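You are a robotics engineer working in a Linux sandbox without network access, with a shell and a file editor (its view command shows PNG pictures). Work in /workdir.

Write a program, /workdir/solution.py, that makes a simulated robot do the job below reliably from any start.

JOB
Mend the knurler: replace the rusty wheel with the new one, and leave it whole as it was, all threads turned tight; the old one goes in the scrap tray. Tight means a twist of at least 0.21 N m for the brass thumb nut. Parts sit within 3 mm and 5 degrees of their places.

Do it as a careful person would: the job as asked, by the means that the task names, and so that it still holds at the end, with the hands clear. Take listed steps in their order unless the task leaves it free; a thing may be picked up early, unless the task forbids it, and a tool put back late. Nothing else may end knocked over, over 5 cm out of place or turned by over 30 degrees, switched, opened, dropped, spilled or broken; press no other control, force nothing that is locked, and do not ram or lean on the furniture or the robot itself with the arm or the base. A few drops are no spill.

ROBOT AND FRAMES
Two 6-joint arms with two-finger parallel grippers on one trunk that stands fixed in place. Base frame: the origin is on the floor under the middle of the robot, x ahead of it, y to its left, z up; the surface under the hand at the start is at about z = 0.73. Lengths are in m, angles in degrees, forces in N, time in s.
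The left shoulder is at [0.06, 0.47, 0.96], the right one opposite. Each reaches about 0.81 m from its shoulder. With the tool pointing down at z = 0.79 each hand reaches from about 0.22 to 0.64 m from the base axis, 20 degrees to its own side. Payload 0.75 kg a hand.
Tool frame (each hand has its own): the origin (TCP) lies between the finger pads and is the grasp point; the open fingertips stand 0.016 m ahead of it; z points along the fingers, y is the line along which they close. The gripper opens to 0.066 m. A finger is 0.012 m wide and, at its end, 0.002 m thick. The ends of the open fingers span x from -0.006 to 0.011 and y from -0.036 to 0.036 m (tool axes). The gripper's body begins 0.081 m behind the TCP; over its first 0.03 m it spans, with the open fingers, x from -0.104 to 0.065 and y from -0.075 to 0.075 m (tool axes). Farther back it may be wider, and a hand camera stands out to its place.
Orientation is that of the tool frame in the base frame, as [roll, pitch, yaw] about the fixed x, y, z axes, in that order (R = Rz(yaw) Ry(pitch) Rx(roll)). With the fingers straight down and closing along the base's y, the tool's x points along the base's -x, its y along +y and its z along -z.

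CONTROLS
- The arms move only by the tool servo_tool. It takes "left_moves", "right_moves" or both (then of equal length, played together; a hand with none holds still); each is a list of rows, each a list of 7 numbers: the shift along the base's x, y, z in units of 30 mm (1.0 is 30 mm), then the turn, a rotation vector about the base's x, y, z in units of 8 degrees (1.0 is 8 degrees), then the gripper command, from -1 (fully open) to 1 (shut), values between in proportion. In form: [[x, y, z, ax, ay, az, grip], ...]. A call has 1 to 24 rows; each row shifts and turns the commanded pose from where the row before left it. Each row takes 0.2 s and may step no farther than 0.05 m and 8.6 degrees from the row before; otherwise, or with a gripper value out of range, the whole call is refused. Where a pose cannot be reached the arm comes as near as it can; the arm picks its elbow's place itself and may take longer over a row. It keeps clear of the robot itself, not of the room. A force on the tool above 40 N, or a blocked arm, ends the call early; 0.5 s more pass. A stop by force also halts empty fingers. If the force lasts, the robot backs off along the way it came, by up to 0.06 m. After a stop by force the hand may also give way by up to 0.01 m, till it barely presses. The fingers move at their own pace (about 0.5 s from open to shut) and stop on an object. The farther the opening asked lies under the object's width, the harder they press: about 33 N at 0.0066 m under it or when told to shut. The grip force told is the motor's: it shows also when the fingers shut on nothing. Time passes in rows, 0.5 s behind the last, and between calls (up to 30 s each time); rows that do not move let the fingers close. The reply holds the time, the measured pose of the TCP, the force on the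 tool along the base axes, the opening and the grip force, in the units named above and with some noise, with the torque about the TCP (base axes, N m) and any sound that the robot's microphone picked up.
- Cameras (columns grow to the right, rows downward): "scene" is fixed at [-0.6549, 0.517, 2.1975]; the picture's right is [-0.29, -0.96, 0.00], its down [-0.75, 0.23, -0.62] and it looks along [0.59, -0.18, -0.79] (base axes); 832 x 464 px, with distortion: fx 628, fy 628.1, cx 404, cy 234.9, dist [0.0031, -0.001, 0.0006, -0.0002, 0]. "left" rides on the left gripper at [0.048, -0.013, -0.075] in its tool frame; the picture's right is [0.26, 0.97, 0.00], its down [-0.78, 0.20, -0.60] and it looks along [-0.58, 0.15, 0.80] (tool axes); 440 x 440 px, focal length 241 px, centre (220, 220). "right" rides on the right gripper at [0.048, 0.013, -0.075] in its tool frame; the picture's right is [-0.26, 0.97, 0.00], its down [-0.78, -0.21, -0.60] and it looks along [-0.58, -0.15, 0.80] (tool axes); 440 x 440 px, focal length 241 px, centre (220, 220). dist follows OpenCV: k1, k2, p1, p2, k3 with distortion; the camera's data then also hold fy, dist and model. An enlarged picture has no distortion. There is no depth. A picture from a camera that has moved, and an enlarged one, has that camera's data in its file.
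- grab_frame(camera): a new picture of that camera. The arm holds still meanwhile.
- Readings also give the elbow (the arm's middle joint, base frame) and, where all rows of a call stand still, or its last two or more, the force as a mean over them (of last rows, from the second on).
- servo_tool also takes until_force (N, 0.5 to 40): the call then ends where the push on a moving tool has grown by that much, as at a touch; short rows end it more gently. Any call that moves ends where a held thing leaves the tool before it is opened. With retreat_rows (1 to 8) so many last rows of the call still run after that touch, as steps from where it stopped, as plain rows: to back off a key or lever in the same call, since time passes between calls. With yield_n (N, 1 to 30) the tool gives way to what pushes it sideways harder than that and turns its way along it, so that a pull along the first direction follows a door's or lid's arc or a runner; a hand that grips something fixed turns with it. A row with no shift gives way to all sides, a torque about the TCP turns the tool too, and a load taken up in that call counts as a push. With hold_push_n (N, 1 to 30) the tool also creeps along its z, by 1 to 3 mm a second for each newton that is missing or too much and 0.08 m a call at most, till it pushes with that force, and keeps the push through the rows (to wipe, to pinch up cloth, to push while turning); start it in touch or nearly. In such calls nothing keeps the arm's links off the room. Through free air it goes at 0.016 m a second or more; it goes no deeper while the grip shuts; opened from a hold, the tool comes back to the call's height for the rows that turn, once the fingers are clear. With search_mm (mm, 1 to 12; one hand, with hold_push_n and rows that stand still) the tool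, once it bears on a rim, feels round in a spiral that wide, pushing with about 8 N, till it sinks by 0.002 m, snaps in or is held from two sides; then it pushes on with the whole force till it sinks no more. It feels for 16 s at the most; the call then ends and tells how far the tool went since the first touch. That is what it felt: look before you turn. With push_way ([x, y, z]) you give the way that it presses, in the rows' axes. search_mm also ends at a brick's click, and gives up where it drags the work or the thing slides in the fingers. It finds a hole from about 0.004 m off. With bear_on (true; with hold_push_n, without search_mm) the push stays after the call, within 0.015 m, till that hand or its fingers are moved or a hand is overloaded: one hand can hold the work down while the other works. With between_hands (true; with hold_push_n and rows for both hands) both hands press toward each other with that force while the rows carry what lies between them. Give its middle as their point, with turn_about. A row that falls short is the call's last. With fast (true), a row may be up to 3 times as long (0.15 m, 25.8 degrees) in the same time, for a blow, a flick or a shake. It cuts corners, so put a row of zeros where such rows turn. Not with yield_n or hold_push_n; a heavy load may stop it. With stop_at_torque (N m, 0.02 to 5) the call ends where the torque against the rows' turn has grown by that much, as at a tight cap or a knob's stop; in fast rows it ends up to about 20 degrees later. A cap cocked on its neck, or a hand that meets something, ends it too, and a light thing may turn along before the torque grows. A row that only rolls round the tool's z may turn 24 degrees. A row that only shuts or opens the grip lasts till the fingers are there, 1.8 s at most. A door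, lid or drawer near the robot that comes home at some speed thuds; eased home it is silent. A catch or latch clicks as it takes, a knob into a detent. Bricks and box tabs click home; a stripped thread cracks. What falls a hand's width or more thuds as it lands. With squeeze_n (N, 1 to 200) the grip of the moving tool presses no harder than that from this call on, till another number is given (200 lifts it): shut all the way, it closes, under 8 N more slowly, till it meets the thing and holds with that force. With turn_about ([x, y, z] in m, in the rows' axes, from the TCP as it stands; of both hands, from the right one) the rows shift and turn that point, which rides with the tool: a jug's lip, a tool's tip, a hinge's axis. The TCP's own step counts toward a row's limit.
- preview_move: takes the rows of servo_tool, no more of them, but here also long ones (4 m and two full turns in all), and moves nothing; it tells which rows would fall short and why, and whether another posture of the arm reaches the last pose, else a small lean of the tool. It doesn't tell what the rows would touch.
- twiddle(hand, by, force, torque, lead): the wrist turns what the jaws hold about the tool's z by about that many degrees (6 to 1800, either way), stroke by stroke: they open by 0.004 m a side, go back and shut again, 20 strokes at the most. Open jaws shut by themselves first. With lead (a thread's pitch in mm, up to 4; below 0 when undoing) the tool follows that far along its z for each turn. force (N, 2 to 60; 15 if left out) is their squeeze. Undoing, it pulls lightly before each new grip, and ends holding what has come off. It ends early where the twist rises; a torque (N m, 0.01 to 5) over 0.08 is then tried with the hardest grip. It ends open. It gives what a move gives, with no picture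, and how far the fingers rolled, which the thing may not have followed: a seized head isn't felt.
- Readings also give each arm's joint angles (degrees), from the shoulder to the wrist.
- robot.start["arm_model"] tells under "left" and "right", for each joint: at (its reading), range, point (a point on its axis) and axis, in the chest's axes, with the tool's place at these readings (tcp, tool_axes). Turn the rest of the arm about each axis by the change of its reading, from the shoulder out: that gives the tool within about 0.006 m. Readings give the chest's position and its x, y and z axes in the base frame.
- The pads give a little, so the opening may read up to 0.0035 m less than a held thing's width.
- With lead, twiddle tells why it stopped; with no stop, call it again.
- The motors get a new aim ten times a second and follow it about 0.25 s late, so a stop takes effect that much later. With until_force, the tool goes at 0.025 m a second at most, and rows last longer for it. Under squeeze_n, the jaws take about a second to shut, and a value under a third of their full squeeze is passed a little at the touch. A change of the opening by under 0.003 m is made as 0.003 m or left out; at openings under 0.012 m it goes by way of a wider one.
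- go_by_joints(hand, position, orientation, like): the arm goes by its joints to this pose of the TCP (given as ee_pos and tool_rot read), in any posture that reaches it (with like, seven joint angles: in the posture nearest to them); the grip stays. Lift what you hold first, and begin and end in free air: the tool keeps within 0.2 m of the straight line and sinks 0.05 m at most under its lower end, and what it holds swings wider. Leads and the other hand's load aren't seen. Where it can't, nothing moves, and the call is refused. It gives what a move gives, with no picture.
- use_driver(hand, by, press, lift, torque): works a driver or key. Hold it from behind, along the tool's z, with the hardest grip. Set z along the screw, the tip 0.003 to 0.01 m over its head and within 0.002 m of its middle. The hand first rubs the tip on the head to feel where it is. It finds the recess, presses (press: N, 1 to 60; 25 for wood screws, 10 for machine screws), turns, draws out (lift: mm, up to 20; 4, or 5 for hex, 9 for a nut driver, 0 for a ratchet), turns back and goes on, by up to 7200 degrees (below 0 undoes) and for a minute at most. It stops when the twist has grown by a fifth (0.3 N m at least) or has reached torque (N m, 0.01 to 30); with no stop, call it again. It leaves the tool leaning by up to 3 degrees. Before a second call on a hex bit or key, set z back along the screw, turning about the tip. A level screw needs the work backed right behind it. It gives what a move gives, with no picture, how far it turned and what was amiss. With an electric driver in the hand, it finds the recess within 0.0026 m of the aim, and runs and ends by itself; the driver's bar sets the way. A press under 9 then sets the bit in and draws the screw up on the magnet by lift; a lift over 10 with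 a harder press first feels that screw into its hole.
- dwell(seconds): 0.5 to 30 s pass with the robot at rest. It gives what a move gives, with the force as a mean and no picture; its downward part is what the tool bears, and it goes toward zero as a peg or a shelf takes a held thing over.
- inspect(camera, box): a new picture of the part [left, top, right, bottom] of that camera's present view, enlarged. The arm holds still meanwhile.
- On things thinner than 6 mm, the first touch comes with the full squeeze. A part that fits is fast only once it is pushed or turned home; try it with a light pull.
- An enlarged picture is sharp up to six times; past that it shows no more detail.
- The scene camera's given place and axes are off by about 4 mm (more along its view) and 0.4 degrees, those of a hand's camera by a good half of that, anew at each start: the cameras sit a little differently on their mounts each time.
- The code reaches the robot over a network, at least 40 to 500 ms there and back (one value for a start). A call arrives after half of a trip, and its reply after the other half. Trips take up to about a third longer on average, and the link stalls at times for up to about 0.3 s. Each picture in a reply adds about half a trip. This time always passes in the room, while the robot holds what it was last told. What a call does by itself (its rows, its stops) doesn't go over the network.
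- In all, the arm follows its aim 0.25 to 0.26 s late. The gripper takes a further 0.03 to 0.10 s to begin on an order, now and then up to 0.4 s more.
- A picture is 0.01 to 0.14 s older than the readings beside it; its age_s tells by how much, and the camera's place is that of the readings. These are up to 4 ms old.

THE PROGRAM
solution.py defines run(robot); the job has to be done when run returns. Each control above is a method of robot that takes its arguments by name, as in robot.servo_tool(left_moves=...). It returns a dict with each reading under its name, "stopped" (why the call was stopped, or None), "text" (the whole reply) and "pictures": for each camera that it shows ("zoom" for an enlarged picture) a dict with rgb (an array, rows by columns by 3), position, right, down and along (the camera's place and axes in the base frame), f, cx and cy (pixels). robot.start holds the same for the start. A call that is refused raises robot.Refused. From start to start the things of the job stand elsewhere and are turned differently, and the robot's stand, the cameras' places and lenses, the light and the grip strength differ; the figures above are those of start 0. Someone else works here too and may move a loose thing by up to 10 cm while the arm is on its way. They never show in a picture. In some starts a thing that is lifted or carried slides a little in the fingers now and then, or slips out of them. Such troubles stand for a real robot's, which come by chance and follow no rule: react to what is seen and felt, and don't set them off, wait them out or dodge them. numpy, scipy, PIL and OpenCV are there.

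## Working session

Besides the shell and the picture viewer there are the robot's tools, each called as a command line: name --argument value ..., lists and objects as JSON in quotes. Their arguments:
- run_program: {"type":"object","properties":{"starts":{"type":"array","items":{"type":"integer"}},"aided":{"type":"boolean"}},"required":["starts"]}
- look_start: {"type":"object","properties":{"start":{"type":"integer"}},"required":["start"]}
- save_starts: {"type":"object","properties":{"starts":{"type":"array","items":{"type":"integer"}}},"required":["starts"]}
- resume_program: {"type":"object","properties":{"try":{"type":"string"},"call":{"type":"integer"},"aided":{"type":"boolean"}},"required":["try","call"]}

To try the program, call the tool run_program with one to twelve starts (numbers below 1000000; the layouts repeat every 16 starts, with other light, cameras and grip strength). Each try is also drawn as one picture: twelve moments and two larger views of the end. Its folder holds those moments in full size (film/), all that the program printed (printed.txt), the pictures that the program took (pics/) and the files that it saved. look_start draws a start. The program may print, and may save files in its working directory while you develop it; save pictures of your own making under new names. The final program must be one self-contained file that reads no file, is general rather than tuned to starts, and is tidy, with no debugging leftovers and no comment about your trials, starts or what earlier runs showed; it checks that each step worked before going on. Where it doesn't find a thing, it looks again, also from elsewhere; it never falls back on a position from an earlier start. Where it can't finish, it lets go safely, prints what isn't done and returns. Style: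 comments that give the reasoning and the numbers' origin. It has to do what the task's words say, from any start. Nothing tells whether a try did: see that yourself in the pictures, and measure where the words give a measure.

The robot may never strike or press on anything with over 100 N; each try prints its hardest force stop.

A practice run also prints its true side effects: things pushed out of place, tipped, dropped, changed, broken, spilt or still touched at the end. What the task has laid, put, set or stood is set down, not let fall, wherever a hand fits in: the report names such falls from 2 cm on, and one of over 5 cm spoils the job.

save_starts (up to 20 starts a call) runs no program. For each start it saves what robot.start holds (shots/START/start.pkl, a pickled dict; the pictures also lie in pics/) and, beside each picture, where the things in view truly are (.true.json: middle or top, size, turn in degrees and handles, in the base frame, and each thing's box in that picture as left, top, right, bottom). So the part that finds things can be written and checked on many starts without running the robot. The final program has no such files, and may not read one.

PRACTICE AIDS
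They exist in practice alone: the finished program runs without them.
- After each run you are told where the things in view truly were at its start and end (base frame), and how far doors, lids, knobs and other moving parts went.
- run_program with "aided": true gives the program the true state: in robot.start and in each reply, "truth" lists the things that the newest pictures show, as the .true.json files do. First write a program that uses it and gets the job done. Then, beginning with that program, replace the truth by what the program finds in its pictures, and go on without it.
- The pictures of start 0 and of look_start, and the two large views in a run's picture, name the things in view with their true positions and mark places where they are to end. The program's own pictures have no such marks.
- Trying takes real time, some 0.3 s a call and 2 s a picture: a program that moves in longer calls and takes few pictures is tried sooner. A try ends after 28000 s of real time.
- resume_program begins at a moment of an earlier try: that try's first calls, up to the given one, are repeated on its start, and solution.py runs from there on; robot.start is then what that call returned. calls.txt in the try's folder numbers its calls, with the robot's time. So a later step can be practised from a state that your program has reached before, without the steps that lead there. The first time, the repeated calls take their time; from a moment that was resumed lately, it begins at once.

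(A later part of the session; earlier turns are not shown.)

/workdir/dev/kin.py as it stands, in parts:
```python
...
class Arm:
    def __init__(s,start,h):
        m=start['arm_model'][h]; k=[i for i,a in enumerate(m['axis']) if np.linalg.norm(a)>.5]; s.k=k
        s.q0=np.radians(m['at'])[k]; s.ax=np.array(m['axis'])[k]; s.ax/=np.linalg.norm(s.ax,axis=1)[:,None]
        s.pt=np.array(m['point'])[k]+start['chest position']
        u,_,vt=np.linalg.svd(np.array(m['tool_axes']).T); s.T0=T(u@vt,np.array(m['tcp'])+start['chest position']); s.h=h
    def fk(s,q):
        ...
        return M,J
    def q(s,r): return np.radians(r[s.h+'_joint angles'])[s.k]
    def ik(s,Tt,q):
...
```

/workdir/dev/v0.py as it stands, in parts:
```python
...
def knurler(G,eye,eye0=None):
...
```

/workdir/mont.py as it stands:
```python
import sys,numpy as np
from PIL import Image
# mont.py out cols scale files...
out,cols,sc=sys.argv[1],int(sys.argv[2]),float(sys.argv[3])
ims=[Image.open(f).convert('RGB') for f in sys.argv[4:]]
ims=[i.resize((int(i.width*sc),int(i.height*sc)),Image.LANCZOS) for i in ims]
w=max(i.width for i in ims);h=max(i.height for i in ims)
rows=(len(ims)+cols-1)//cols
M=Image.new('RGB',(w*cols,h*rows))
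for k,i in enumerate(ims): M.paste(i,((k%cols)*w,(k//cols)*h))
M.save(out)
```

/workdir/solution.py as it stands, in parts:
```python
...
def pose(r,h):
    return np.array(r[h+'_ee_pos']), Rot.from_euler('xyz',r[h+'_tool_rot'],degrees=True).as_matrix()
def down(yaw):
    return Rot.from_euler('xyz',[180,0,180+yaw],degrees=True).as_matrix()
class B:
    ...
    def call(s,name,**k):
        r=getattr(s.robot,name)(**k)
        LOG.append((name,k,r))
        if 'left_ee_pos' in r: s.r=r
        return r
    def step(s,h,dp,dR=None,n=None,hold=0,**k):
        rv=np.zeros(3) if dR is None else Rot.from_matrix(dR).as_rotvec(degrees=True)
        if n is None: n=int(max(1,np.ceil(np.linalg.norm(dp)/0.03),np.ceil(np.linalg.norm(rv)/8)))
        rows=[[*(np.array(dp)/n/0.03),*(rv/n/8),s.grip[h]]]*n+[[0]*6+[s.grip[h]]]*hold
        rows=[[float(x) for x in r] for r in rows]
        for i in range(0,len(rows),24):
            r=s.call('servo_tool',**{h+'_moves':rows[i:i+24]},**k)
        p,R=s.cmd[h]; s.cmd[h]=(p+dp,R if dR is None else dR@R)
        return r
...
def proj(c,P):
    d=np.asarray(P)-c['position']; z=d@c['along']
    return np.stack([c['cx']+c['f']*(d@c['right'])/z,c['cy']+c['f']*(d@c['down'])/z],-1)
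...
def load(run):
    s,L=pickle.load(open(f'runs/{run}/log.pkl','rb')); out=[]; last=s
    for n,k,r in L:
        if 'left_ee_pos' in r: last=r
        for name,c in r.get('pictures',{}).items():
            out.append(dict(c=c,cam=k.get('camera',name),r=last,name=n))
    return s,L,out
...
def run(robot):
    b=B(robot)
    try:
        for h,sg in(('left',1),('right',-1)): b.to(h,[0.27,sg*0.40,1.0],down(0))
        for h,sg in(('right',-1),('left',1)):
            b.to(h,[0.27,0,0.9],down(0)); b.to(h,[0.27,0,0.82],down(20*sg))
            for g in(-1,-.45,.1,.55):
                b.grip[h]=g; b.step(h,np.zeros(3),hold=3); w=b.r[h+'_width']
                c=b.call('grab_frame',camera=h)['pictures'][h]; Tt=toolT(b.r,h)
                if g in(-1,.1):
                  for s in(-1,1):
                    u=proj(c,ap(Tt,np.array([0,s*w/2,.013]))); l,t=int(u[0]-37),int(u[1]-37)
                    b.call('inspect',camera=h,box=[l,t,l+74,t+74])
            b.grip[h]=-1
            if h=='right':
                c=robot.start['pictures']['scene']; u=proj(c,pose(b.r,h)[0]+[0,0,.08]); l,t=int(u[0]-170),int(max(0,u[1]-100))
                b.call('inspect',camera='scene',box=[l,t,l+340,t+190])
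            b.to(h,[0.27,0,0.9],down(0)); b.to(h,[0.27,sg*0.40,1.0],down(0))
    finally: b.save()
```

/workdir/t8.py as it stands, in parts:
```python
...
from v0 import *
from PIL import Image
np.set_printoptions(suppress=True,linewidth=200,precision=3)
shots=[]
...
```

View /workdir/pics/m.png

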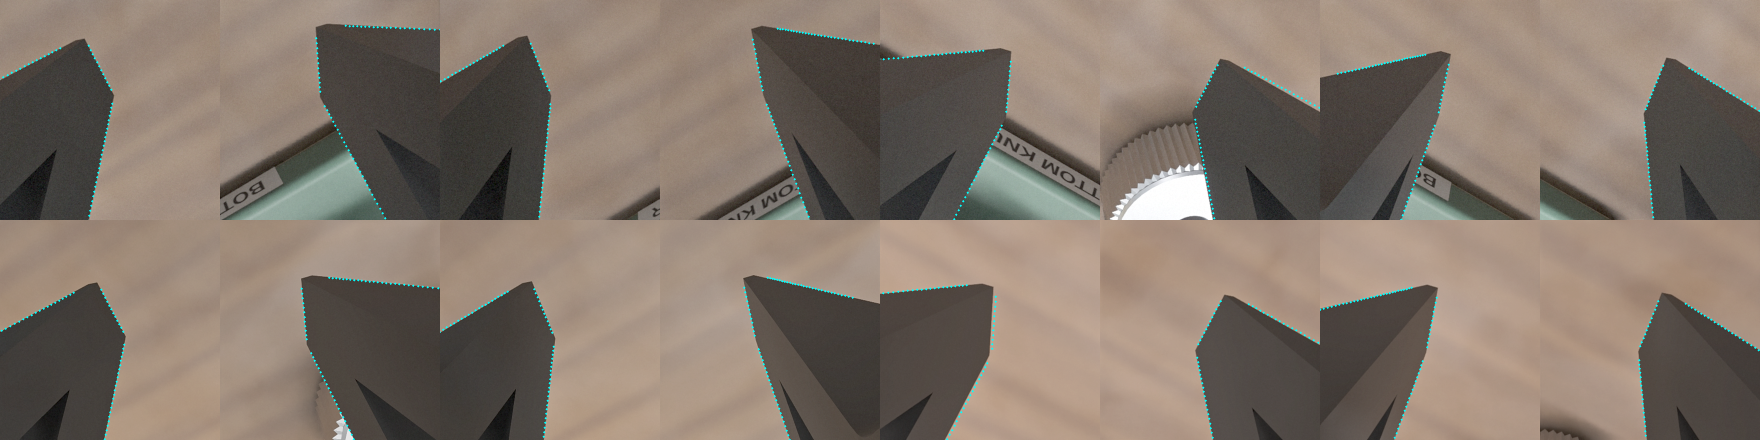

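```bash
cd /workdir; mkdir -p src; cat > src/p1_geo.py <<'E'
import copy
from collections import namedtuple

import cv2
import numpy as np
from scipy.spatial.transform import Rotation

MM = 0.001
DEG = np.pi / 180
UP = np.array([0.0, 0.0, 1.0])


class Trouble(Exception):
    """A step could not be done."""


# ---------------------------------------------------------------- poses (4 x 4 matrices)

inverse = np.linalg.inv
norm = np.linalg.norm


def pose_of(position=(0, 0, 0), axes=np.eye(3)):
    pose = np.eye(4)
    pose[:3, :3], pose[:3, 3] = axes, position
    return pose


def turn(vector):
    return Rotation.from_rotvec(vector).as_matrix()


def level(position, yaw=0.0):
    return pose_of(position, turn(UP * yaw))


def raised(pose, height):
    return pose_of(UP * height) @ pose


def carry(pose, points):
    return np.asarray(points, float) @ pose[:3, :3].T + pose[:3, 3]


def nudged(pose, change, pivot=None):
    """The pose shifted by change[:3] and turned by change[3:] about the pivot (or its origin)."""
    pivot = pose[:3, 3] if pivot is None else pivot
    axes = turn(change[3:])
    return pose_of(pivot + change[:3] - axes @ pivot, axes) @ pose


def gap(goal, pose):
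    """The change that nudges pose into goal."""
    twist = Rotation.from_matrix(goal[:3, :3] @ pose[:3, :3].T).as_rotvec()
    return np.r_[goal[:3, 3] - pose[:3, 3], twist]


def yaw_of(pose):
    return np.arctan2(pose[1, 0], pose[0, 0])


def tilt_of(pose):
    return np.arccos(np.clip(pose[2, 2], -1, 1))


def wrapped(angle, period=2 * np.pi):
    return (angle + period / 2) % period - period / 2


def unit(vectors):
    return vectors / (norm(vectors, axis=-1, keepdims=True) + 1e-12)


def square_up(axes):
    left, _, right = np.linalg.svd(axes)
    return left @ right


def pointing(position, yaw, lean=0.0):
    """A tool pose with the fingers down. The camera looks towards yaw, and the fingertips lean
    that way too. The lean is about the closing line, so the pads stay upright."""
    return pose_of(position, turn(UP * yaw) @ turn([0, np.pi - lean, 0]))


def spread(across, height, tilt, yaw):
    """Standard deviations of a pose, from mm and degrees."""
    return np.array([across * MM, across * MM, height * MM, tilt * DEG, tilt * DEG, yaw * DEG])

E
cat > src/p2_edges.py <<'E'

# ---------------------------------------------------------------- pictures and edges

class View:
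    """A picture with its camera's pose, and the pixels that the fingers cover."""

    def __init__(self, picture):
        self.rgb = cv2.GaussianBlur(picture["rgb"].astype(np.float32), (0, 0), 0.7)
        self.focal = picture["f"]
        self.centre = np.array([picture["cx"], picture["cy"]])
        self.size = np.array(self.rgb.shape[1::-1])
        axes = np.column_stack([picture["right"], picture["down"], picture["along"]])
        self.pose = pose_of(picture["position"], square_up(axes))
        self.covered = np.zeros(self.rgb.shape[:2], np.uint8)

    def placed(self, pose):
        other = copy.copy(self)
        other.pose = pose
        return other

    def pixels(self, points):
        seen = carry(inverse(self.pose), points)
        return seen[..., :2] / np.maximum(seen[..., 2:], 1e-4) * self.focal + self.centre

    def shows(self, pixels, border=4):
        inside = ((pixels > border) & (pixels < self.size - border)).all(-1)
        index = np.clip(pixels, 0, self.size - 1).astype(int)
        return inside & (self.covered[index[..., 1], index[..., 0]] == 0)

    def colours(self, pixels):
        # Pixel middles lie at halves in the camera's figures, at whole numbers in OpenCV's.
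        at = (pixels - 0.5).astype(np.float32)
        return cv2.remap(self.rgb, at[..., 0], at[..., 1], cv2.INTER_LINEAR,
                         borderMode=cv2.BORDER_REPLICATE)


Tone = namedtuple("Tone", "red blue light")


def tone(rgb):
    """Log ratios of red and blue to green, which light and shade leave alone, and log brightness."""
    logs = np.log(rgb + 6)
    return Tone(logs[..., 0] - logs[..., 1], logs[..., 2] - logs[..., 1], logs.mean(-1))


def over(value, limit, soft=0.04):
    """A soft 'value > limit', from 0 to 1."""
    return 0.5 + 0.5 * np.tanh((value - limit) / (2 * soft))


# How well the tones just inside (a) and outside (b) an edge suit its kind.
EDGE_KINDS = {
    "green": lambda a, b: over(-a.red, 0.02) * over(b.red - a.red, 0.12),
    "yellow": lambda a, b: over(-a.blue, 0.35) * over(b.blue - a.blue, 0.22),
    "yellow top": lambda a, b: over(-a.blue, 0.35) * over(a.light - b.light, 0.15),
    "washer": lambda a, b: over(a.light - b.light, 0.2) * over(-b.red, 0.05),
    "bright": lambda a, b: over(a.light - b.light, 0.15),
    "dark": lambda a, b: over(b.light - a.light, 0.2),
    "any": lambda a, b: over(abs(a.light - b.light) + abs(a.blue - b.blue), 0.15),
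}

# Points on an edge, its direction there, the way out of the face that it bounds, and its weight.
Edge = namedtuple("Edge", "kind points along out weight")
# A box (half its size) or an upright cylinder (radius, radius, half its height).
Solid = namedtuple("Solid", "round middle half")
Fit = namedtuple("Fit", "pose share count sigma")


def line_edge(kind, start, end, out, weight=1.0, step=1.5 * MM):
    start, end = np.array(start, float), np.array(end, float)
    count = max(2, int(norm(end - start) / step))
    points = start + ((np.arange(count) + 0.5) / count)[:, None] * (end - start)
    return Edge(kind, points, np.tile(unit(end - start), (count, 1)), np.tile(out, (count, 1)), weight)


def ring_edge(kind, middle, radius, weight=1.0, sides=0):
    """A level circle; with sides, the polygon that has its flats at this radius."""
    count = 12 * max(2, int(radius / (3 * MM)))
    angle = (np.arange(count) + 0.5) * 2 * np.pi / count
    off = wrapped(angle - np.pi / sides, 2 * np.pi / sides) if sides else 0 * angle
    rays, out = (np.column_stack([np.cos(a), np.sin(a), 0 * a]) for a in (angle, angle - off))
    return Edge(kind, middle + rays * (radius / np.cos(off))[:, None], np.cross(UP, out), out, weight)


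def hides(solid, points, eye):
    """Which of the points lie behind the solid, seen from eye (all in the solid's frame)."""
    start, way = points - solid.middle, eye - points + 1e-9
    first, second = (-solid.half - start) / way, (solid.half - start) / way
    enter = np.maximum(np.minimum(first, second).max(1), 0)
    leave = np.minimum(np.maximum(first, second).min(1), 1)
    if not solid.round:
        return enter < leave
    nearest = -(start[:, :2] * way[:, :2]).sum(1) / (way[:, :2] ** 2).sum(1)
    passing = start[:, :2] + np.clip(nearest, enter, leave)[:, None] * way[:, :2]
    return (enter < leave) & (norm(passing, axis=1) < solid.half[0])


def visible_edges(view, shape, pose, blockers):
    """Per edge of the shape: the edge, and its visible points with their pixels and normals."""
    eye = view.pose[:3, 3]
    own_eye = carry(inverse(pose), eye)
    for edge in shape.edges(own_eye):
        points = carry(pose, edge.points)
        pixels = view.pixels(points)
        along = unit(view.pixels(carry(pose, edge.points + 1e-4 * edge.along)) - pixels)
        normals = along[:, ::-1] * [-1, 1]
        outward = view.pixels(carry(pose, edge.points + 1e-4 * edge.out)) - pixels
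        normals *= np.sign((outward * normals).sum(1))[:, None]
        free = view.shows(pixels)
        # An edge is tested from 2 mm above itself, so that its own solid does not hide it.
        lifted = points + 2 * MM * unit(eye - points)
        for other, place in [(shape, pose), *blockers]:
            back = inverse(place)
            for solid in other.solids:
                free &= ~hides(solid, carry(back, lifted), carry(back, eye))
        if free.any():
            yield edge, edge.points[free], pixels[free], normals[free]


def seek_edges(view, kind, pixels, normals, reach):
    """How far along each normal (pixels) the best edge of this kind lies, and whether there is one."""
    steps = np.arange(-np.ceil(reach) - 3, np.ceil(reach) + 3.1, 0.5)
    line = pixels[:, None] + steps[None, :, None] * normals[:, None]
    side = (normals[:, ::-1] * [-1, 1])[:, None]
    profile = sum(view.colours(line + k * side) for k in (-1, 0, 1)) / 3
    steps = steps[6:-6]
    slope = norm(profile[:, 7:-5] - profile[:, 5:-7], axis=-1)
    peak = np.zeros(slope.shape, bool)
    peak[:, 1:-1] = (slope[:, 1:-1] >= slope[:, :-2]) & (slope[:, 1:-1] > slope[:, 2:])
    suits = EDGE_KINDS[kind](tone(profile[:, 2:-10]), tone(profile[:, 10:-2]))
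    score = peak * suits * slope / (slope + 10) * np.exp(-0.8 * (steps / reach) ** 2)
    rows, best = np.arange(len(pixels)), np.clip(score.argmax(1), 1, len(steps) - 2)
    before, at, after = (slope[rows, best + k] for k in (-1, 0, 1))
    fraction = np.clip((before - after) / (2 * (before - 2 * at + after) - 1e-9), -0.5, 0.5)
    return steps[best] + 0.5 * fraction, score[rows, best] > 0.15


def slide(view, shape, pose, reach, blockers=()):
    """The pose shifted across the line of sight, by up to reach (m), to where its edges suit best."""
    depth = carry(inverse(view.pose), pose[:3, 3])[2]
    span = reach / depth * view.focal
    step = max(1.0, span / 25)
    shifts = np.stack(np.meshgrid(*[np.arange(-span, span + step, step)] * 2), -1)
    straddle = max(2.0, 1.3 * MM / depth * view.focal, step)
    score, middle = np.zeros(shifts.shape[:2]), []
    for edge, points, pixels, normals in visible_edges(view, shape, pose, blockers):
        middle.append(points)
        at = pixels[::3, None] + shifts.reshape(1, -1, 2)
        across = straddle * normals[::3, None]
        suits = EDGE_KINDS[edge.kind](tone(view.colours(at - across)), tone(view.colours(at + across)))
        score += (suits * view.shows(at)).sum(0).reshape(score.shape)
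    if not middle:
        return pose
    score = cv2.GaussianBlur(score, (0, 0), 1.0) * (1 - 0.1 * (norm(shifts, axis=-1) / span) ** 2)
    shift = shifts[np.unravel_index(score.argmax(), score.shape)]
    depth = carry(inverse(view.pose) @ pose, np.vstack(middle).mean(0))[2]
    return pose_of(view.pose[:3, :2] @ shift * depth / view.focal) @ pose


def fit(views, shape, guess, sigma, start=None, pivot=None, blockers=(), reach=4 * MM):
    """The shape's pose from its edges in the views. guess and sigma are what was known before
    (turns about pivot); the search begins at start, reach wide, and narrows."""
    pivot = guess[:3, 3] if pivot is None else pivot
    pose = guess if start is None else start
    reaches = [reach * 0.6 ** k for k in range(9) if reach * 0.6 ** k > 0.7 * MM] + [0.6 * MM] * 2
    for width in reaches:
        found, sought = [], 0
        for view in views:
            for edge, points, pixels, normals in visible_edges(view, shape, pose, blockers):
                scale = view.focal / carry(inverse(view.pose) @ pose, points)[:, 2].mean()
                wide = max(2.0, width * scale)
                offsets, good = seek_edges(view, edge.kind, pixels, normals, wide)
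                sought += len(points)
                # An edge is placed to 0.3 px, and the shapes are true to about 0.1 mm.
                noise = np.hypot(0.3, 0.1 * MM * scale)
                found.append((view, points[good], (pixels + offsets[:, None] * normals)[good],
                              normals[good], edge.weight, noise, max(1.5 * noise, wide / 4)))
        for _ in range(4):
            moved = gap(pose @ inverse(guess) @ pose_of(pivot), pose_of(pivot))
            centre = pivot + moved[:3]
            normal, pull, count = np.diag(sigma ** -2.0), moved / sigma ** 2, 0
            for view, points, targets, normals, weight, noise, outlier in found:
                points = carry(pose, points)
                seen = carry(inverse(view.pose), points)
                miss = ((view.pixels(points) - targets) * normals).sum(1)
                slope = np.column_stack([normals, -(normals * seen[:, :2]).sum(1) / seen[:, 2]])
                slope = (slope * view.focal / seen[:, 2:]) @ view.pose[:3, :3].T
                rows = np.hstack([slope, np.cross(points - centre, slope)])
                # Neighbours on an edge share their errors, so ten count as one.
                weights = 0.1 * weight / noise ** 2 / (1 + (miss / outlier) ** 2)
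                normal, pull = normal + rows.T @ (weights[:, None] * rows), pull + rows.T @ (weights * miss)
                count += int((abs(miss) < 2.5 * noise).sum())
            pose = nudged(pose, -np.linalg.solve(normal, pull), centre)
    return Fit(pose, count / max(sought, 1), count, np.sqrt(np.diag(inverse(normal))))

E
cat > src/p3_shapes.py <<'E'

# ---------------------------------------------------------------- the things

TABLE = 0.73
# The knurler's sizes were measured in enlarged pictures. Its frame has the origin on the table
# under the axle, x along the bridge and z up; a part's frame lies in the middle of its underside.
BASE_HALF, BASE_TOP = np.array([95, 40]) * MM, 14 * MM
STUD_OFF, STUD_TOP = 58 * MM, 71 * MM
AXLE_TOP = 63 * MM
WHEEL_SEAT, BRIDGE_SEAT, NUT_SEAT = 28 * MM, 51 * MM, 61 * MM
FINGERTIP = 16 * MM


def box(half_x, half_y, bottom, top, x=0.0, y=0.0):
    return Solid(False, np.array([x, y, (bottom + top) / 2]), np.array([half_x, half_y, (top - bottom) / 2]))


def cylinder(radius, bottom, top, x=0.0, y=0.0):
    return box(radius, radius, bottom, top, x, y)._replace(round=True)


def sides_of(half):
    """A rectangle's four sides, as their two ends and the way out."""
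    corners = np.array([[1, -1, 0], [1, 1, 0], [-1, 1, 0], [-1, -1, 0]]) * [*half, 0]
    for start, end in zip(corners, np.roll(corners, -1, 0)):
        yield start, end, unit(start + end)


class Nut:
    height, width = 16 * MM, 29 * MM
    solids = [cylinder(15 * MM, 0, height)]

    def __init__(self, sides=12):
        self.sides = sides

    def edges(self, eye):
        top = UP * self.height
        return [ring_edge("bright", top, 13.8 * MM if self.sides else 13.97 * MM, sides=self.sides),
                ring_edge("dark", top, 4.95 * MM)]


class Bridge:
    height, width = 10 * MM, 32 * MM
    half = np.array([75, 16]) * MM
    solids = [box(*half, 0, height)]

    def edges(self, eye):
        edges, top = [], UP * self.height
        for start, end, out in sides_of(self.half):
            side_shows = (eye - start) @ out / eye[2]
            if side_shows < 0:
                edges.append(line_edge("yellow", start + top, end + top, out))
            elif side_shows > 0.1:
                edges.append(line_edge("yellow top", start + top, end + top, out))
                edges.append(line_edge("yellow", start, end, out, 0.5))
        return edges


class Knurler:
    """The fixed base, together with the parts that are known to sit on it."""

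    def __init__(self, seated=()):
        self.seated = list(seated)
        self.solids = [cylinder(10 * MM, BASE_TOP, BRIDGE_SEAT, x) for x in (-STUD_OFF, STUD_OFF)]
        self.solids += [cylinder(4.5 * MM, 0, STUD_TOP, x) for x in (-STUD_OFF, STUD_OFF)]
        self.solids += [cylinder(5 * MM, 0, AXLE_TOP), cylinder(12 * MM, 0, WHEEL_SEAT)]
        for shape, place in self.seated:
            self.solids += [solid._replace(middle=solid.middle + place) for solid in shape.solids]

    def edges(self, eye):
        edges = [ring_edge("any", UP * AXLE_TOP, 3.58 * MM)]
        # The base's rim is rounded by 2 mm; where its dark side shows, the outline is not used.
        for start, end, out in sides_of(BASE_HALF - 2 * MM):
            start, end = start + UP * (BASE_TOP - 2 * MM), end + UP * (BASE_TOP - 2 * MM)
            if (eye - start) @ out < 0:
                graze = unit(np.cross(end - start, eye - start))
                graze *= 2 * MM * np.sign(graze @ out)
                edges.append(line_edge("green", start + graze, end + graze, out, 0.3, 2.5 * MM))
        for x in (-83, 83):
            for y in (-28, 28):
                edges.append(ring_edge("washer", np.array([x, y, 15.3]) * MM, 6.36 * MM))
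        for shape, place in self.seated:
            edges += [edge._replace(points=edge.points + place) for edge in shape.edges(eye - place)]
        return edges


class Fingers:
    """The fingers in the tool's frame, measured in enlarged pictures at several openings."""
    solids = []

    def __init__(self, width):
        self.width = width

    def both(self, points):
        points = np.array(points) * MM + [0, self.width / 2, 0]
        return [points * [1, side, 1] for side in (-1, 1)]

    def edges(self, eye):
        ends = self.both([[3.9, 0, 16], [-3.9, 0, 16], [-5.3, 0.15, 14.5], [-12.7, 2.2, -6],
                          [5.1, 3.3, 14.5], [9.8, 11.1, -6]])
        outs = np.array([[0, -1, 0], [-1, -1, 0], [1, 1, 0]])
        return [line_edge("dark", *points[2 * k:2 * k + 2], outs[k] * [1, side, 1], step=0.6 * MM)
                for side, points in zip((-1, 1), ends) for k in range(3)]

    def hulls(self):
        """Convex pieces that hold the fingers: the tapered blades and the knuckles behind them."""
        return (self.both([[5.5, -0.5, 16.7], [-5.5, -0.5, 16.7], [5.5, 3.5, 16.7], [-5.5, 3.5, 16.7],
                           [21, -0.5, -46], [-28, -0.5, -46], [21, 29, -46], [-28, 29, -46]])
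                + self.both([[x, y, z] for x in (-20, 20) for y in (0, 34) for z in (-42, -62)]))

E
cat > src/p4_hand.py <<'E'

# ---------------------------------------------------------------- one arm

class Arm:
    """Kinematics from the robot's arm model; the place of a seventh joint in it is empty."""

    def __init__(self, start, side):
        model, chest = start["arm_model"][side], np.array(start["chest position"])
        self.used = norm(model["axis"], axis=1) > 0.5
        self.zero = np.radians(model["at"])[self.used]
        self.low, self.high = np.radians(model["range"])[self.used].T
        self.axes = unit(np.array(model["axis"])[self.used])
        self.points = np.array(model["point"])[self.used] + chest
        self.tool = pose_of(model["tcp"] + chest, square_up(np.transpose(model["tool_axes"])))
        self.shoulder = self.points[1]
        self.upper, self.fore = norm(self.points[2] - self.shoulder), norm(self.points[4] - self.points[2])
        self.hand = norm(self.tool[:3, 3] - self.points[4])

    def forward(self, joints):
        """The tool's pose, and how it changes with each joint."""
        pose, axes, points = np.eye(4), [], []
        for axis, point, twist in zip(self.axes, self.points, turn(self.axes * (joints - self.zero)[:, None])):
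            axes.append(pose[:3, :3] @ axis)
            points.append(carry(pose, point))
            pose = pose @ pose_of(point - twist @ point, twist)
        pose = pose @ self.tool
        return pose, np.vstack([np.cross(axes, pose[:3, 3] - points).T, np.transpose(axes)])

    def solve(self, goal, joints):
        for _ in range(60):
            pose, slopes = self.forward(joints)
            miss = gap(goal, pose)
            if norm(miss) < 2e-5:
                break
            step = np.linalg.solve(slopes.T @ slopes + 1e-5 * np.eye(6), slopes.T @ miss)
            joints = joints + step * min(1, 0.3 / abs(step).max())
            joints[:5] = np.clip(joints, self.low, self.high)[:5]
        joints = np.r_[joints[:5], wrapped(joints[5])]
        return np.clip(joints, self.low, self.high)

    def to_spare(self, pose):
        """How much farther the wrist could go from the shoulder at this tool pose."""
        return self.upper + self.fore - norm(pose[:3, 3] - self.hand * pose[:3, 2] - self.shoulder)


class Hand:
    """An arm with its gripper and camera. Poses given to it and told by it are true ones: the
    difference from the motors' readings is kept in self.error and measured on the knurler."""

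    OPEN = 66 * MM
    # Half of each joint's dead band, measured by rocking the joints, and taken a little small.
    BAND = np.array([0.17, 0.65, 0.35, 0.08, 0.08, 0.2]) * DEG

    def __init__(self, link, side):
        self.link, self.side = link, side
        self.arm = Arm(link.robot.start, side)
        self.mount = inverse(self.read) @ View(link.robot.start["pictures"][side]).pose
        self.camera = self.mount
        self.error = np.zeros(6)
        self.grip = -1.0
        self.forget_aim()

    def reading(self, name):
        return self.link.state[f"{self.side}_{name}"]

    @property
    def read(self):
        axes = Rotation.from_euler("xyz", self.reading("tool_rot"), degrees=True).as_matrix()
        return pose_of(self.reading("ee_pos"), axes)

    @property
    def pose(self):
        return nudged(self.read, self.error)

    @property
    def joints(self):
        return np.radians(self.reading("joint angles"))[self.arm.used]

    @property
    def width(self):
        return self.reading("width")

    def as_read(self, pose):
        return nudged(pose, -self.error)

    # -- moving

    def forget_aim(self):
        """After a stop or a routine of the robot's own, the commanded pose is near the measured one."""
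        self.aim, self.slack = self.joints, np.zeros(6)

    def play(self, poses, **options):
        """Command these poses (as read) one row each; tells why it was stopped, if it was."""
        last, rows = self.arm.forward(self.aim)[0], []
        for pose in poses:
            rows.append([*map(float, gap(pose, last) / np.repeat([30 * MM, 8 * DEG], 3)), self.grip])
            last = pose
        for first in range(0, len(rows), 24):
            reply = self.link.call("servo_tool", **{f"{self.side}_moves": rows[first:first + 24]}, **options)
            if reply["stopped"]:
                return reply["stopped"]
        return None

    def drive(self, change, pace=25 * MM, **options):
        """Change the joints by this much, with the tool on a straight line. A joint only follows
        once its command has crossed the dead band, so that part is added."""
        before = self.joints
        moving = abs(change) > 0.02 * DEG
        slack = np.where(moving, np.sign(change) * self.BAND, self.slack)
        aim = np.clip(self.aim + change + slack - self.slack, self.arm.low + DEG, self.arm.high - DEG)
        first, last = self.arm.forward(self.aim)[0], self.arm.forward(aim)[0]
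        way = last[:3, 3] - first[:3, 3]
        angle = max(norm(gap(last, first)[3:]), abs(aim - self.aim)[5] - abs(aim - self.aim)[0])
        count = int(np.ceil(max(norm(way) / pace, angle / (6 * DEG), 1)))
        while True:
            shares = np.arange(1, count + 1) / count
            poses = [pose_of(first[:3, 3] + share * way,
                             self.arm.forward(self.aim + share * (aim - self.aim))[0][:3, :3])
                     for share in shares]
            if max(norm(gap(b, a)[3:]) for a, b in zip([first] + poses, poses)) < 8 * DEG:
                break
            count += 2
        stopped = self.play(poses, **options)
        if stopped:
            self.forget_aim()
            return stopped
        moved = self.joints - before
        slack = np.clip(self.slack + aim - self.aim - moved, -self.BAND, self.BAND)
        self.aim, self.slack = aim, np.where(abs(moved) > 0.25 * DEG, np.sign(moved) * self.BAND, slack)
        return None

    def go(self, goal, **options):
        """One move to the goal, good to a few millimetres."""
        joints = self.joints
        return self.drive(self.arm.solve(self.as_read(goal), joints) - joints, **options)

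    def trim(self, goal, tolerance, point=(0, 0, 0)):
        """One small step that brings a point of the tool to its place at the goal. Shoulder and
        elbow stick the most, so they rest where the wrist can make up for them."""
        pose = self.pose
        slopes = self.arm.forward(self.joints)[1]
        slopes[:3] += np.cross(slopes[3:].T, pose[:3, :3] @ point).T
        miss = gap(goal @ pose_of(point), pose @ pose_of(point)) / tolerance
        slopes /= tolerance[:, None]
        choices = []
        for resting in ([], [1], [2], [1, 2], [0, 1, 2]):
            free = slopes * [k not in resting for k in range(6)]
            change = np.linalg.solve(free.T @ free + np.eye(6) / (4 * DEG) ** 2, free.T @ miss)
            lost = abs(np.sign(change) * self.BAND - self.slack) * (abs(change) > 0.02 * DEG)
            # About a fifth of the dead band that a joint has to cross ends up as error.
            doubt = norm(free * (0.2 * lost + 0.02 * DEG))
            choices.append((norm(free @ change - miss) ** 2 + doubt ** 2, len(choices), change))
        return self.drive(min(choices)[2], pace=8 * MM)

    def off(self, goal, point=(0, 0, 0)):
        return gap(goal @ pose_of(point), self.pose @ pose_of(point))

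    def settle(self, goal, tolerance, point=(0, 0, 0), steps=8):
        """Trim until the tool is within tolerance of the goal; tells whether it is."""
        for _ in range(steps):
            if (abs(self.off(goal, point)) < tolerance).all() or self.trim(goal, tolerance, point):
                break
        return (abs(self.off(goal, point)) < tolerance).all()

    def set_width(self, width, **options):
        self.grip = float(np.clip(1 - 2 * width / self.OPEN, -1, 1))
        self.play([self.arm.forward(self.aim)[0]], **options)

    # -- seeing

    def look(self, points=None):
        """A picture, enlarged to the part that holds these points if any are given."""
        if points is None:
            picture = self.link.call("grab_frame", camera=self.side)["pictures"][self.side]
        else:
            whole = View(self.link.robot.start["pictures"][self.side]).placed(self.pose @ self.camera)
            picture = self.link.enlarge(self.side, whole, points)
        view = View(picture)
        view.read = view.pose @ inverse(self.mount)
        for hull in Fingers(self.width).hulls():
            outline = cv2.convexHull(view.placed(self.camera).pixels(hull).astype(np.int32))
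            cv2.fillConvexPoly(view.covered, outline, 1)
        return self.corrected(view)

    def corrected(self, view):
        return view.placed(nudged(view.read, self.error) @ self.camera)

    def calibrate(self):
        """The camera sits a little off its given place: find where, from the fingertips."""
        fingers = Fingers(self.width)
        views = [self.look(carry(self.pose, tip + np.array([[-13, -13, 0], [13, 13, 0]]) * MM)).placed(self.camera)
                 for tip in fingers.both([0, 3, 10])]
        for view in views:
            view.covered[:] = 0
        start = np.mean([slide(view, fingers, np.eye(4), 7 * MM) for view in views], 0)
        found = fit(views, fingers, np.eye(4), spread(3, 3, 0.15, 0.15), start, reach=3 * MM)
        if found.share > 0.6:
            self.camera = inverse(found.pose) @ self.camera
        return found


class Link:
    """The robot, with its latest readings."""

    def __init__(self, robot):
        self.robot, self.state = robot, robot.start

    def call(self, control, **arguments):
        reply = getattr(self.robot, control)(**arguments)
        if "left_ee_pos" in reply:
            self.state = reply
        return reply

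    def enlarge(self, camera, whole, points):
        """An enlarged picture round the points; whole is the camera's full view."""
        pixels = np.clip(whole.pixels(points), 0, whole.size)
        low, high = pixels.min(0), pixels.max(0)
        size = whole.size * np.clip(((high - low) / whole.size).max(), 1 / 6, 1)
        corner = np.clip((low + high - size) / 2, 0, whole.size - size)
        edges = [int(value) for value in (*corner, *(corner + size))]
        return self.call("inspect", camera=camera, box=edges)["pictures"]["zoom"]

E
cat > dev/logwrap.py <<'E'


# ---- development logging
import pickle as _pickle, traceback as _tb, time as _time
class _Rec:
    def __init__(s,robot): s._r=robot; s.start=robot.start; s.Refused=robot.Refused; s.log=[]
    def __getattr__(s,n):
        def f(**k):
            try: r=getattr(s._r,n)(**k)
            except s.Refused as e:
                s.log.append((n,k,{'refused':str(e)})); raise
            s.log.append((n,k,r)); return r
        return f
_NOTES=[]; _REC=[None]
def note(*a):
    with np.printoptions(precision=2,suppress=True,linewidth=200):
        _NOTES.append('[%d] '%len(_REC[0].log)+' '.join(('%.4g'%x if isinstance(x,float) else str(x)) for x in a))
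_run=run
def run(robot):
    rec=_REC[0]=_Rec(robot)
    try: _run(rec)
    except Exception:
        note(_tb.format_exc()); print(_tb.format_exc()[-600:])
    finally:
        if not getattr(robot,'replay',False):
            _pickle.dump((rec.start,rec.log),open('log.pkl','wb')); open('notes.txt','w').write('\n'.join(_NOTES)+'\n')
E
cat > build.sh <<'E'
#!/bin/bash
# build.sh main.py : core + given main + logging
cd /workdir; cat src/p[1-4]_*.py "$@" dev/logwrap.py > solution.py; python3 -c "import solution"
E
chmod +x build.sh
cat > dev/e1.py <<'E'
def mmdeg(v): return np.r_[v[:3]/MM,v[3:]/DEG]
def fix(hand,K,shape,sigma,coarse=0,zoom=True):
    pts=carry(K,[[x,y,z] for x in(-.1,.1) for y in(-.045,.045) for z in(0,.08)])
    v=hand.look(pts if zoom else None); tcp=hand.pose[:3,3]
    st=slide(v,shape,K,coarse) if coarse else None
    f=fit([v],shape,K,sigma,st,tcp,reach=7*MM if coarse else 3*MM)
    true=K@inverse(f.pose)@nudged(v.read,hand.error)
    if f.share>.4: hand.error=gap(true,v.read)
    note('fix',hand.side,f.share,f.count,'err',mmdeg(hand.error),'sig',mmdeg(f.sigma))
    return f
def run(robot):
    link=Link(robot); H={s:Hand(link,s) for s in('left','right')}
    Tr={t['name']:t for t in robot.start['truth'] if 'centre' in t}
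    c=Tr['yellow bridge']; K=level([*c['centre'][:2],TABLE],c['yaw']*DEG)
    H['left'].go(pointing([.27,.4,1.0],0))
    h=H['right']
    full=Knurler([(Bridge(),UP*BRIDGE_SEAT)]+[(Nut(0),np.array([x,0,NUT_SEAT])) for x in(-STUD_OFF,STUD_OFF)])
    h.go(pointing(carry(K,[.03,0,.19]),0))
    f=h.calibrate(); note('cal',f.share,f.count,mmdeg(gap(f.pose,np.eye(4))),mmdeg(f.sigma))
    fix(h,K,full,spread(8,6,4,3),.035,False); fix(h,K,full,spread(3,3,1,1))
    n=carry(K,[STUD_OFF,0,0])
    def at(z): return pointing(n+UP*(z+FINGERTIP),0)
    for z in(.11,.09,.075,.064):
        h.go(at(z)); note('go',mmdeg(h.off(at(z))))
        for i in range(4):
            h.trim(at(z),spread(.3,.7,.6,1)); note('  trim',mmdeg(h.off(at(z))),h.slack/DEG)
        fix(h,K,full,spread(2,2,.7,.7))
    note(h.settle(at(.064),spread(.3,.7,.6,1)))
    pts=carry(K,[[STUD_OFF+x,y,z] for x in(-.025,.025) for y in(-.025,.025) for z in(.06,.08)])
    h.look(pts)
    for i in range(8):
        r=link.call('twiddle',hand='right',by=-180,force=20,lead=-1.5)
        note(r['text'][:400].split('clock')[0],r['stopped'],h.width,mmdeg(h.off(at(.064))),[ (t['centre'],t['yaw']) for t in r['truth'] if 'nut' in t['name']])
        h.look(pts)
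        if h.width<.031 and h.reading('grasp_force')>3: break
E
./build.sh dev/e1.py
```

```text
(no output)
```

run_program --starts '[9]' --aided true

```text
start 9: the program ran to its end; ended at 74 s after 38 calls; force stops 0; side effects: kn nut1 is still touched; picture: runs/007_start9/film.png
truly, at the start (base frame, m): new wheel middle [0.312, 0.103, 0.741], turned -13.0 degrees; yellow bridge middle [0.377, -0.015, 0.786], turned -90.0 degrees; brass thumb nut middle [0.377, 0.043, 0.799], turned -90.0 degrees; brass thumb nut middle [0.377, -0.073, 0.799], turned -90.0 degrees; rusty wheel middle [0.377, -0.015, 0.769], turned -90.0 degrees; scrap tray top [0.401, -0.185, 0.734], turned 65.0 degrees; black lids middle [0.387, 0.29, 0.738], turned -90.0 degrees; stirrers middle [0.262, 0.29, 0.738], turned -6.0 degrees; scrap tray middle [0.401, -0.185, 0.745], turned -115.0 degrees; sample box right side middle [0.358, 0.38, 0.731], turned to 0.0 degrees (shut 90.0, open 0.0); sample box right front ear middle [0.256, 0.38, 0.731], turned to -0.0 degrees (shut 90.0, open 0.0); leaflet middle [0.624, 0.013, 0.863], turned -90.0 degrees; sample box right back ear middle [0.458, 0.38, 0.731], turned to 0.0 degrees (shut 90.0, open 0.0); sample box right lid wing middle [0.557, 0.39, 0.731], turned to 0.0 degrees (shut 90.0, open 0.0)
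truly, at the end (base frame, m): new wheel middle [0.312, 0.103, 0.741], turned -13.0 degrees; yellow bridge middle [0.377, -0.015, 0.786], turned -90.0 degrees; brass thumb nut middle [0.377, 0.043, 0.799], turned -90.0 degrees; brass thumb nut middle [0.377, -0.073, 0.799], turned 92.0 degrees; rusty wheel middle [0.377, -0.015, 0.769], turned -90.0 degrees; scrap tray top [0.401, -0.185, 0.734], turned 65.0 degrees; scrap tray middle [0.401, -0.185, 0.745], turned -115.0 degrees; leaflet middle [0.624, 0.013, 0.863], turned -90.0 degrees; sample box right front ear middle [0.256, 0.38, 0.731], turned to -0.0 degrees (shut 90.0, open 0.0); sample box right side middle [0.358, 0.38, 0.731], turned to 0.0 degrees (shut 90.0, open 0.0); stirrers middle [0.262, 0.29, 0.738], turned -6.0 degrees; sample box front wall middle [0.258, 0.5, 0.731], turned to -0.0 degrees (shut 90.0, open 0.0); sample box wall top middle [0.231, 0.5, 0.731], turned to -0.0 degrees (shut 90.0, open 0.0); sample box inner wall middle [0.205, 0.5, 0.731], turned to 0.0 degrees (shut 90.0, open 0.0); sample box middle [0.358, 0.5, 0.731], turned -90.0 degrees; black lids middle [0.387, 0.29, 0.738], turned -90.0 degrees
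truly, parts that move: sample box right side turns from 90 (shut) to 0 (open) degrees: 0 at the start, 0 to 0 on the way, 0 at the end; sample box right front ear turns from 90 (shut) to 0 (open) degrees: -0 at the start, -0 to -0 on the way, -0 at the end; sample box right back ear turns from 90 (shut) to 0 (open) degrees: 0 at the start, 0 to 0 on the way, 0 at the end; sample box right lid wing turns from 90 (shut) to 0 (open) degrees: 0 at the start, 0 to 0 on the way, 0 at the end; sample box front wall turns from 90 (shut) to 0 (open) degrees: -0 at the start, -0 to -0 on the way, -0 at the end; sample box wall top turns from 90 (shut) to 0 (open) degrees: -0 at the start, -0 to -0 on the way, -0 at the end; sample box inner wall turns from 90 (shut) to 0 (open) degrees: 0 at the start, 0 to 0 on the way, 0 at the end; sample box back wall turns from 90 (shut) to 0 (open) degrees: -0 at the start, -0 to -0 on the way, -0 at the end
```

```bash
cd /workdir; cut -c1-330 runs/007_start9/notes.txt; python3 mont.py pics/m.png 5 0.75 $(ls runs/007_start9/pics/*_zoom.png | tail -10)
```

```text
cut: runs/007_start9/notes.txt: No such file or directory
```

View /workdir/pics/m.png

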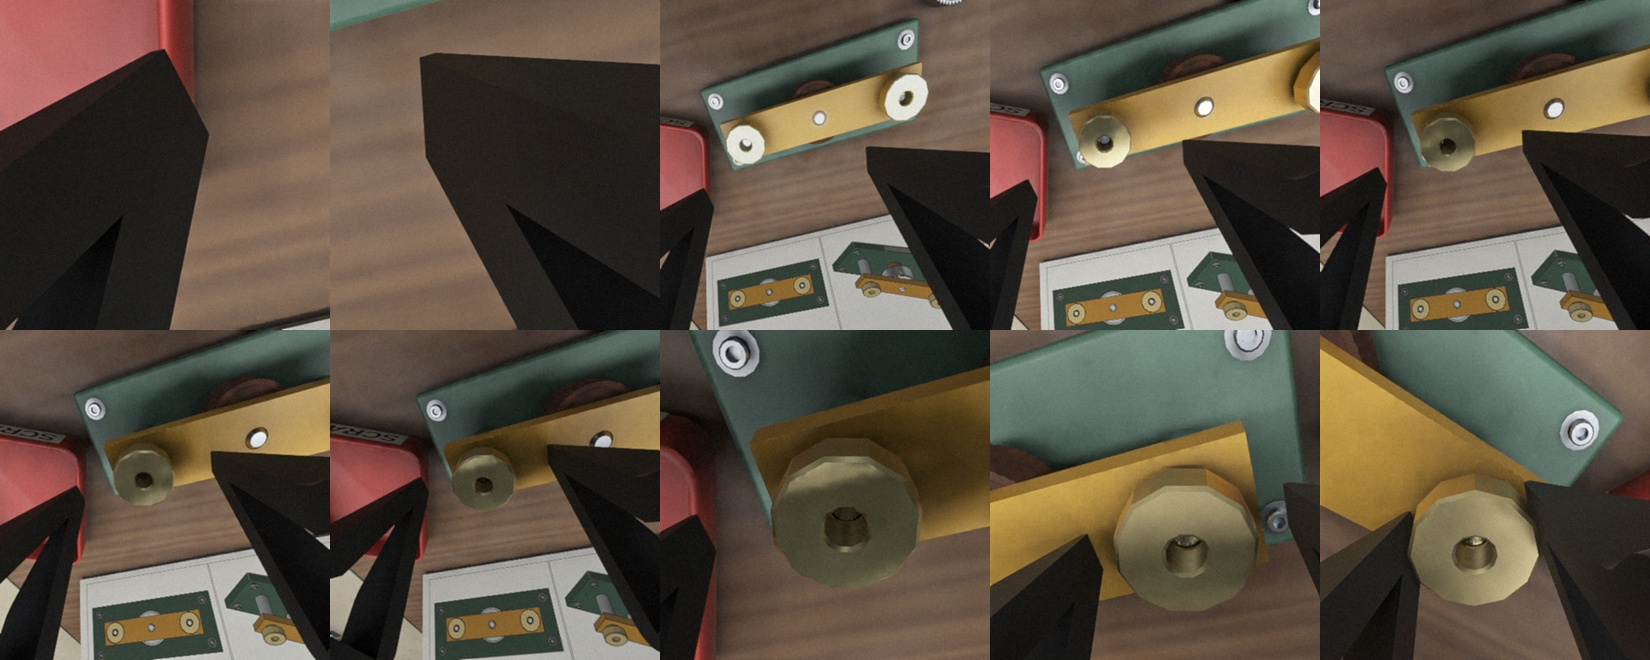

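```bash
cd /workdir; ls -la runs/007_start9/; cat > replay.py <<'E'
import sys,pickle,importlib.util,numpy as np
class End(Exception): pass
class Replay:
    replay=True
    class Refused(Exception): pass
    def __init__(s,run,upto=None):
        s.start,s.log=pickle.load(open(f'runs/{run}/log.pkl','rb')); s.i=0; s.upto=upto or len(s.log)
    def __getattr__(s,n):
        def f(**k):
            if s.i>=s.upto: raise End()
            m,kk,r=s.log[s.i]; s.i+=1
            if m!=n: raise End(f'call {s.i}: asked {n}, logged {m}')
            if 'refused' in r: raise s.Refused(r['refused'])
            return r
        return f
def module(path):
    sp=importlib.util.spec_from_file_location('sol',path); m=importlib.util.module_from_spec(sp); sp.loader.exec_module(m); return m
if __name__=='__main__':
    run=sys.argv[1]; m=module(sys.argv[2] if len(sys.argv)>2 else f'runs/{run}/solution.py'); m.run(Replay(run)); print('\n'.join(m._NOTES))
E
python3 replay.py 007_start9 | cut -c1-400
```

```text
total 1076
drwxr-xr-x  4 agent agent    4096 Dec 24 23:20 .
drwxr-xr-x 11 agent agent    4096 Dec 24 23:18 ..
-rw-r--r--  1 agent agent     746 Jan  1  1970 calls.txt
drwxr-xr-x  2 agent agent    4096 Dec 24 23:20 film
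-rw-r--r--  1 agent agent 1047234 Jan  1  1970 film.png
drwxr-xr-x  2 agent agent    4096 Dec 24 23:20 pics
-rw-r--r--  1 agent agent       0 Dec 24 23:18 printed.txt
-rw-r--r--  1 agent agent   30490 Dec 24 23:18 solution.pyTraceback (most recent call last):
  File "/workdir/replay.py", line 19, in <module>
    run=sys.argv[1]; m=module(sys.argv[2] if len(sys.argv)>2 else f'runs/{run}/solution.py'); m.run(Replay(run)); print('\n'.join(m._NOTES))
                                                                                                    ~~~~~~^^^^^
  File "/workdir/replay.py", line 7, in __init__
    s.start,s.log=pickle.load(open(f'runs/{run}/log.pkl','rb')); s.i=0; s.upto=upto or len(s.log)
                              ~~~~^^^^^^^^^^^^^^^^^^^^^^^^^^^^
FileNotFoundError: [Errno 2] No such file or directory: 'runs/007_start9/log.pkl'
```

```bash
cd /workdir; df -h . | tail -1; python3 - <<'E'
import re
s=open('dev/logwrap.py').read()
s=s.replace("if not getattr(robot,'replay',False):","if type(robot).__name__!='Replay':")
s=s.replace("s.log.append((n,k,r)); return r","s.log.append((n,k,{**r,'pictures':{a:{x:y for x,y in b.items() if x!='rgb'} for a,b in r.get('pictures',{}).items()}})); return r")
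open('dev/logwrap.py','w').write(s)
s=open('replay.py').read()
s=s.replace("s.upto=upto or len(s.log)\n","""s.upto=upto or len(s.log)
        files=sorted((f for f in glob.glob(f'runs/{run}/pics/*.png') if not os.path.basename(f).startswith('000_')),key=lambda f:int(os.path.basename(f).split('_')[0]))
        pics=[p for n,k,r in s.log for p in r.get('pictures',{}).values()]
        for p,f in zip(pics,files[-len(pics):] if len(files)>len(pics) else files): p['file']=f
""").replace("            return r\n","            return {**r,'pictures':{a:{**p,'rgb':np.array(Image.open(p['file']).convert('RGB'))} for a,p in r.get('pictures',{}).items()}}\n").replace("import sys,","from PIL import Image\nimport glob,os,sys,")
open('replay.py','w').write(s)
E
python3 -c "
import pickle,numpy as np
from PIL import Image
s,L=pickle.load(open('runs/003_start9/log.pkl','rb'))
print(np.abs(L[3][2]['pictures']['right']['rgb'].astype(int)-np.array(Image.open('runs/003_start9/pics/004_right.png'))).max())"; ./build.sh dev/e1.py
```

```text
/dev/vda        252G  2.0G   80G   3% /
0
```

run_program --starts '[9]' --aided true

```text
start 9: the program ran to its end; ended at 218 s after 47 calls; force stops 0; side effects: kn nut1 is still touched; picture: runs/008_start9/film.png
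truly, at the start (base frame, m): new wheel middle [0.312, 0.103, 0.741], turned -13.0 degrees; yellow bridge middle [0.377, -0.015, 0.786], turned -90.0 degrees; brass thumb nut middle [0.377, 0.043, 0.799], turned -90.0 degrees; brass thumb nut middle [0.377, -0.073, 0.799], turned -90.0 degrees; rusty wheel middle [0.377, -0.015, 0.769], turned -90.0 degrees; scrap tray top [0.401, -0.185, 0.734], turned 65.0 degrees; black lids middle [0.387, 0.29, 0.738], turned -90.0 degrees; stirrers middle [0.262, 0.29, 0.738], turned -6.0 degrees; scrap tray middle [0.401, -0.185, 0.745], turned -115.0 degrees; sample box right side middle [0.358, 0.38, 0.731], turned to 0.0 degrees (shut 90.0, open 0.0); sample box right front ear middle [0.256, 0.38, 0.731], turned to -0.0 degrees (shut 90.0, open 0.0); leaflet middle [0.624, 0.013, 0.863], turned -90.0 degrees; sample box right back ear middle [0.458, 0.38, 0.731], turned to 0.0 degrees (shut 90.0, open 0.0); sample box right lid wing middle [0.557, 0.39, 0.731], turned to 0.0 degrees (shut 90.0, open 0.0)
truly, at the end (base frame, m): new wheel middle [0.312, 0.103, 0.741], turned -13.0 degrees; yellow bridge middle [0.377, -0.015, 0.786], turned -90.0 degrees; brass thumb nut middle [0.377, 0.043, 0.799], turned -90.0 degrees; brass thumb nut middle [0.377, -0.073, 0.8], turned -56.0 degrees; rusty wheel middle [0.377, -0.015, 0.769], turned -90.0 degrees; scrap tray top [0.401, -0.185, 0.734], turned 65.0 degrees; scrap tray middle [0.401, -0.185, 0.745], turned -115.0 degrees; leaflet middle [0.624, 0.013, 0.863], turned -90.0 degrees; sample box right front ear middle [0.256, 0.38, 0.731], turned to -0.0 degrees (shut 90.0, open 0.0); sample box right side middle [0.358, 0.38, 0.731], turned to 0.0 degrees (shut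 90.0, open 0.0); stirrers middle [0.262, 0.29, 0.738], turned -6.0 degrees; sample box front wall middle [0.258, 0.5, 0.731], turned to -0.0 degrees (shut 90.0, open 0.0); sample box wall top middle [0.231, 0.5, 0.731], turned to -0.0 degrees (shut 90.0, open 0.0); sample box inner wall middle [0.205, 0.5, 0.731], turned to 0.0 degrees (shut 90.0, open 0.0); sample box middle [0.358, 0.5, 0.731], turned -90.0 degrees; black lids middle [0.387, 0.29, 0.738], turned -90.0 degrees
truly, parts that move: sample box right side turns from 90 (shut) to 0 (open) degrees: 0 at the start, 0 to 0 on the way, 0 at the end; sample box right front ear turns from 90 (shut) to 0 (open) degrees: -0 at the start, -0 to -0 on the way, -0 at the end; sample box right back ear turns from 90 (shut) to 0 (open) degrees: 0 at the start, 0 to 0 on the way, 0 at the end; sample box right lid wing turns from 90 (shut) to 0 (open) degrees: 0 at the start, 0 to 0 on the way, 0 at the end; sample box front wall turns from 90 (shut) to 0 (open) degrees: -0 at the start, -0 to -0 on the way, -0 at the end; sample box wall top turns from 90 (shut) to 0 (open) degrees: -0 at the start, -0 to -0 on the way, -0 at the end; sample box inner wall turns from 90 (shut) to 0 (open) degrees: 0 at the start, 0 to 0 on the way, 0 at the end; sample box back wall turns from 90 (shut) to 0 (open) degrees: -0 at the start, -0 to -0 on the way, -0 at the end
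```

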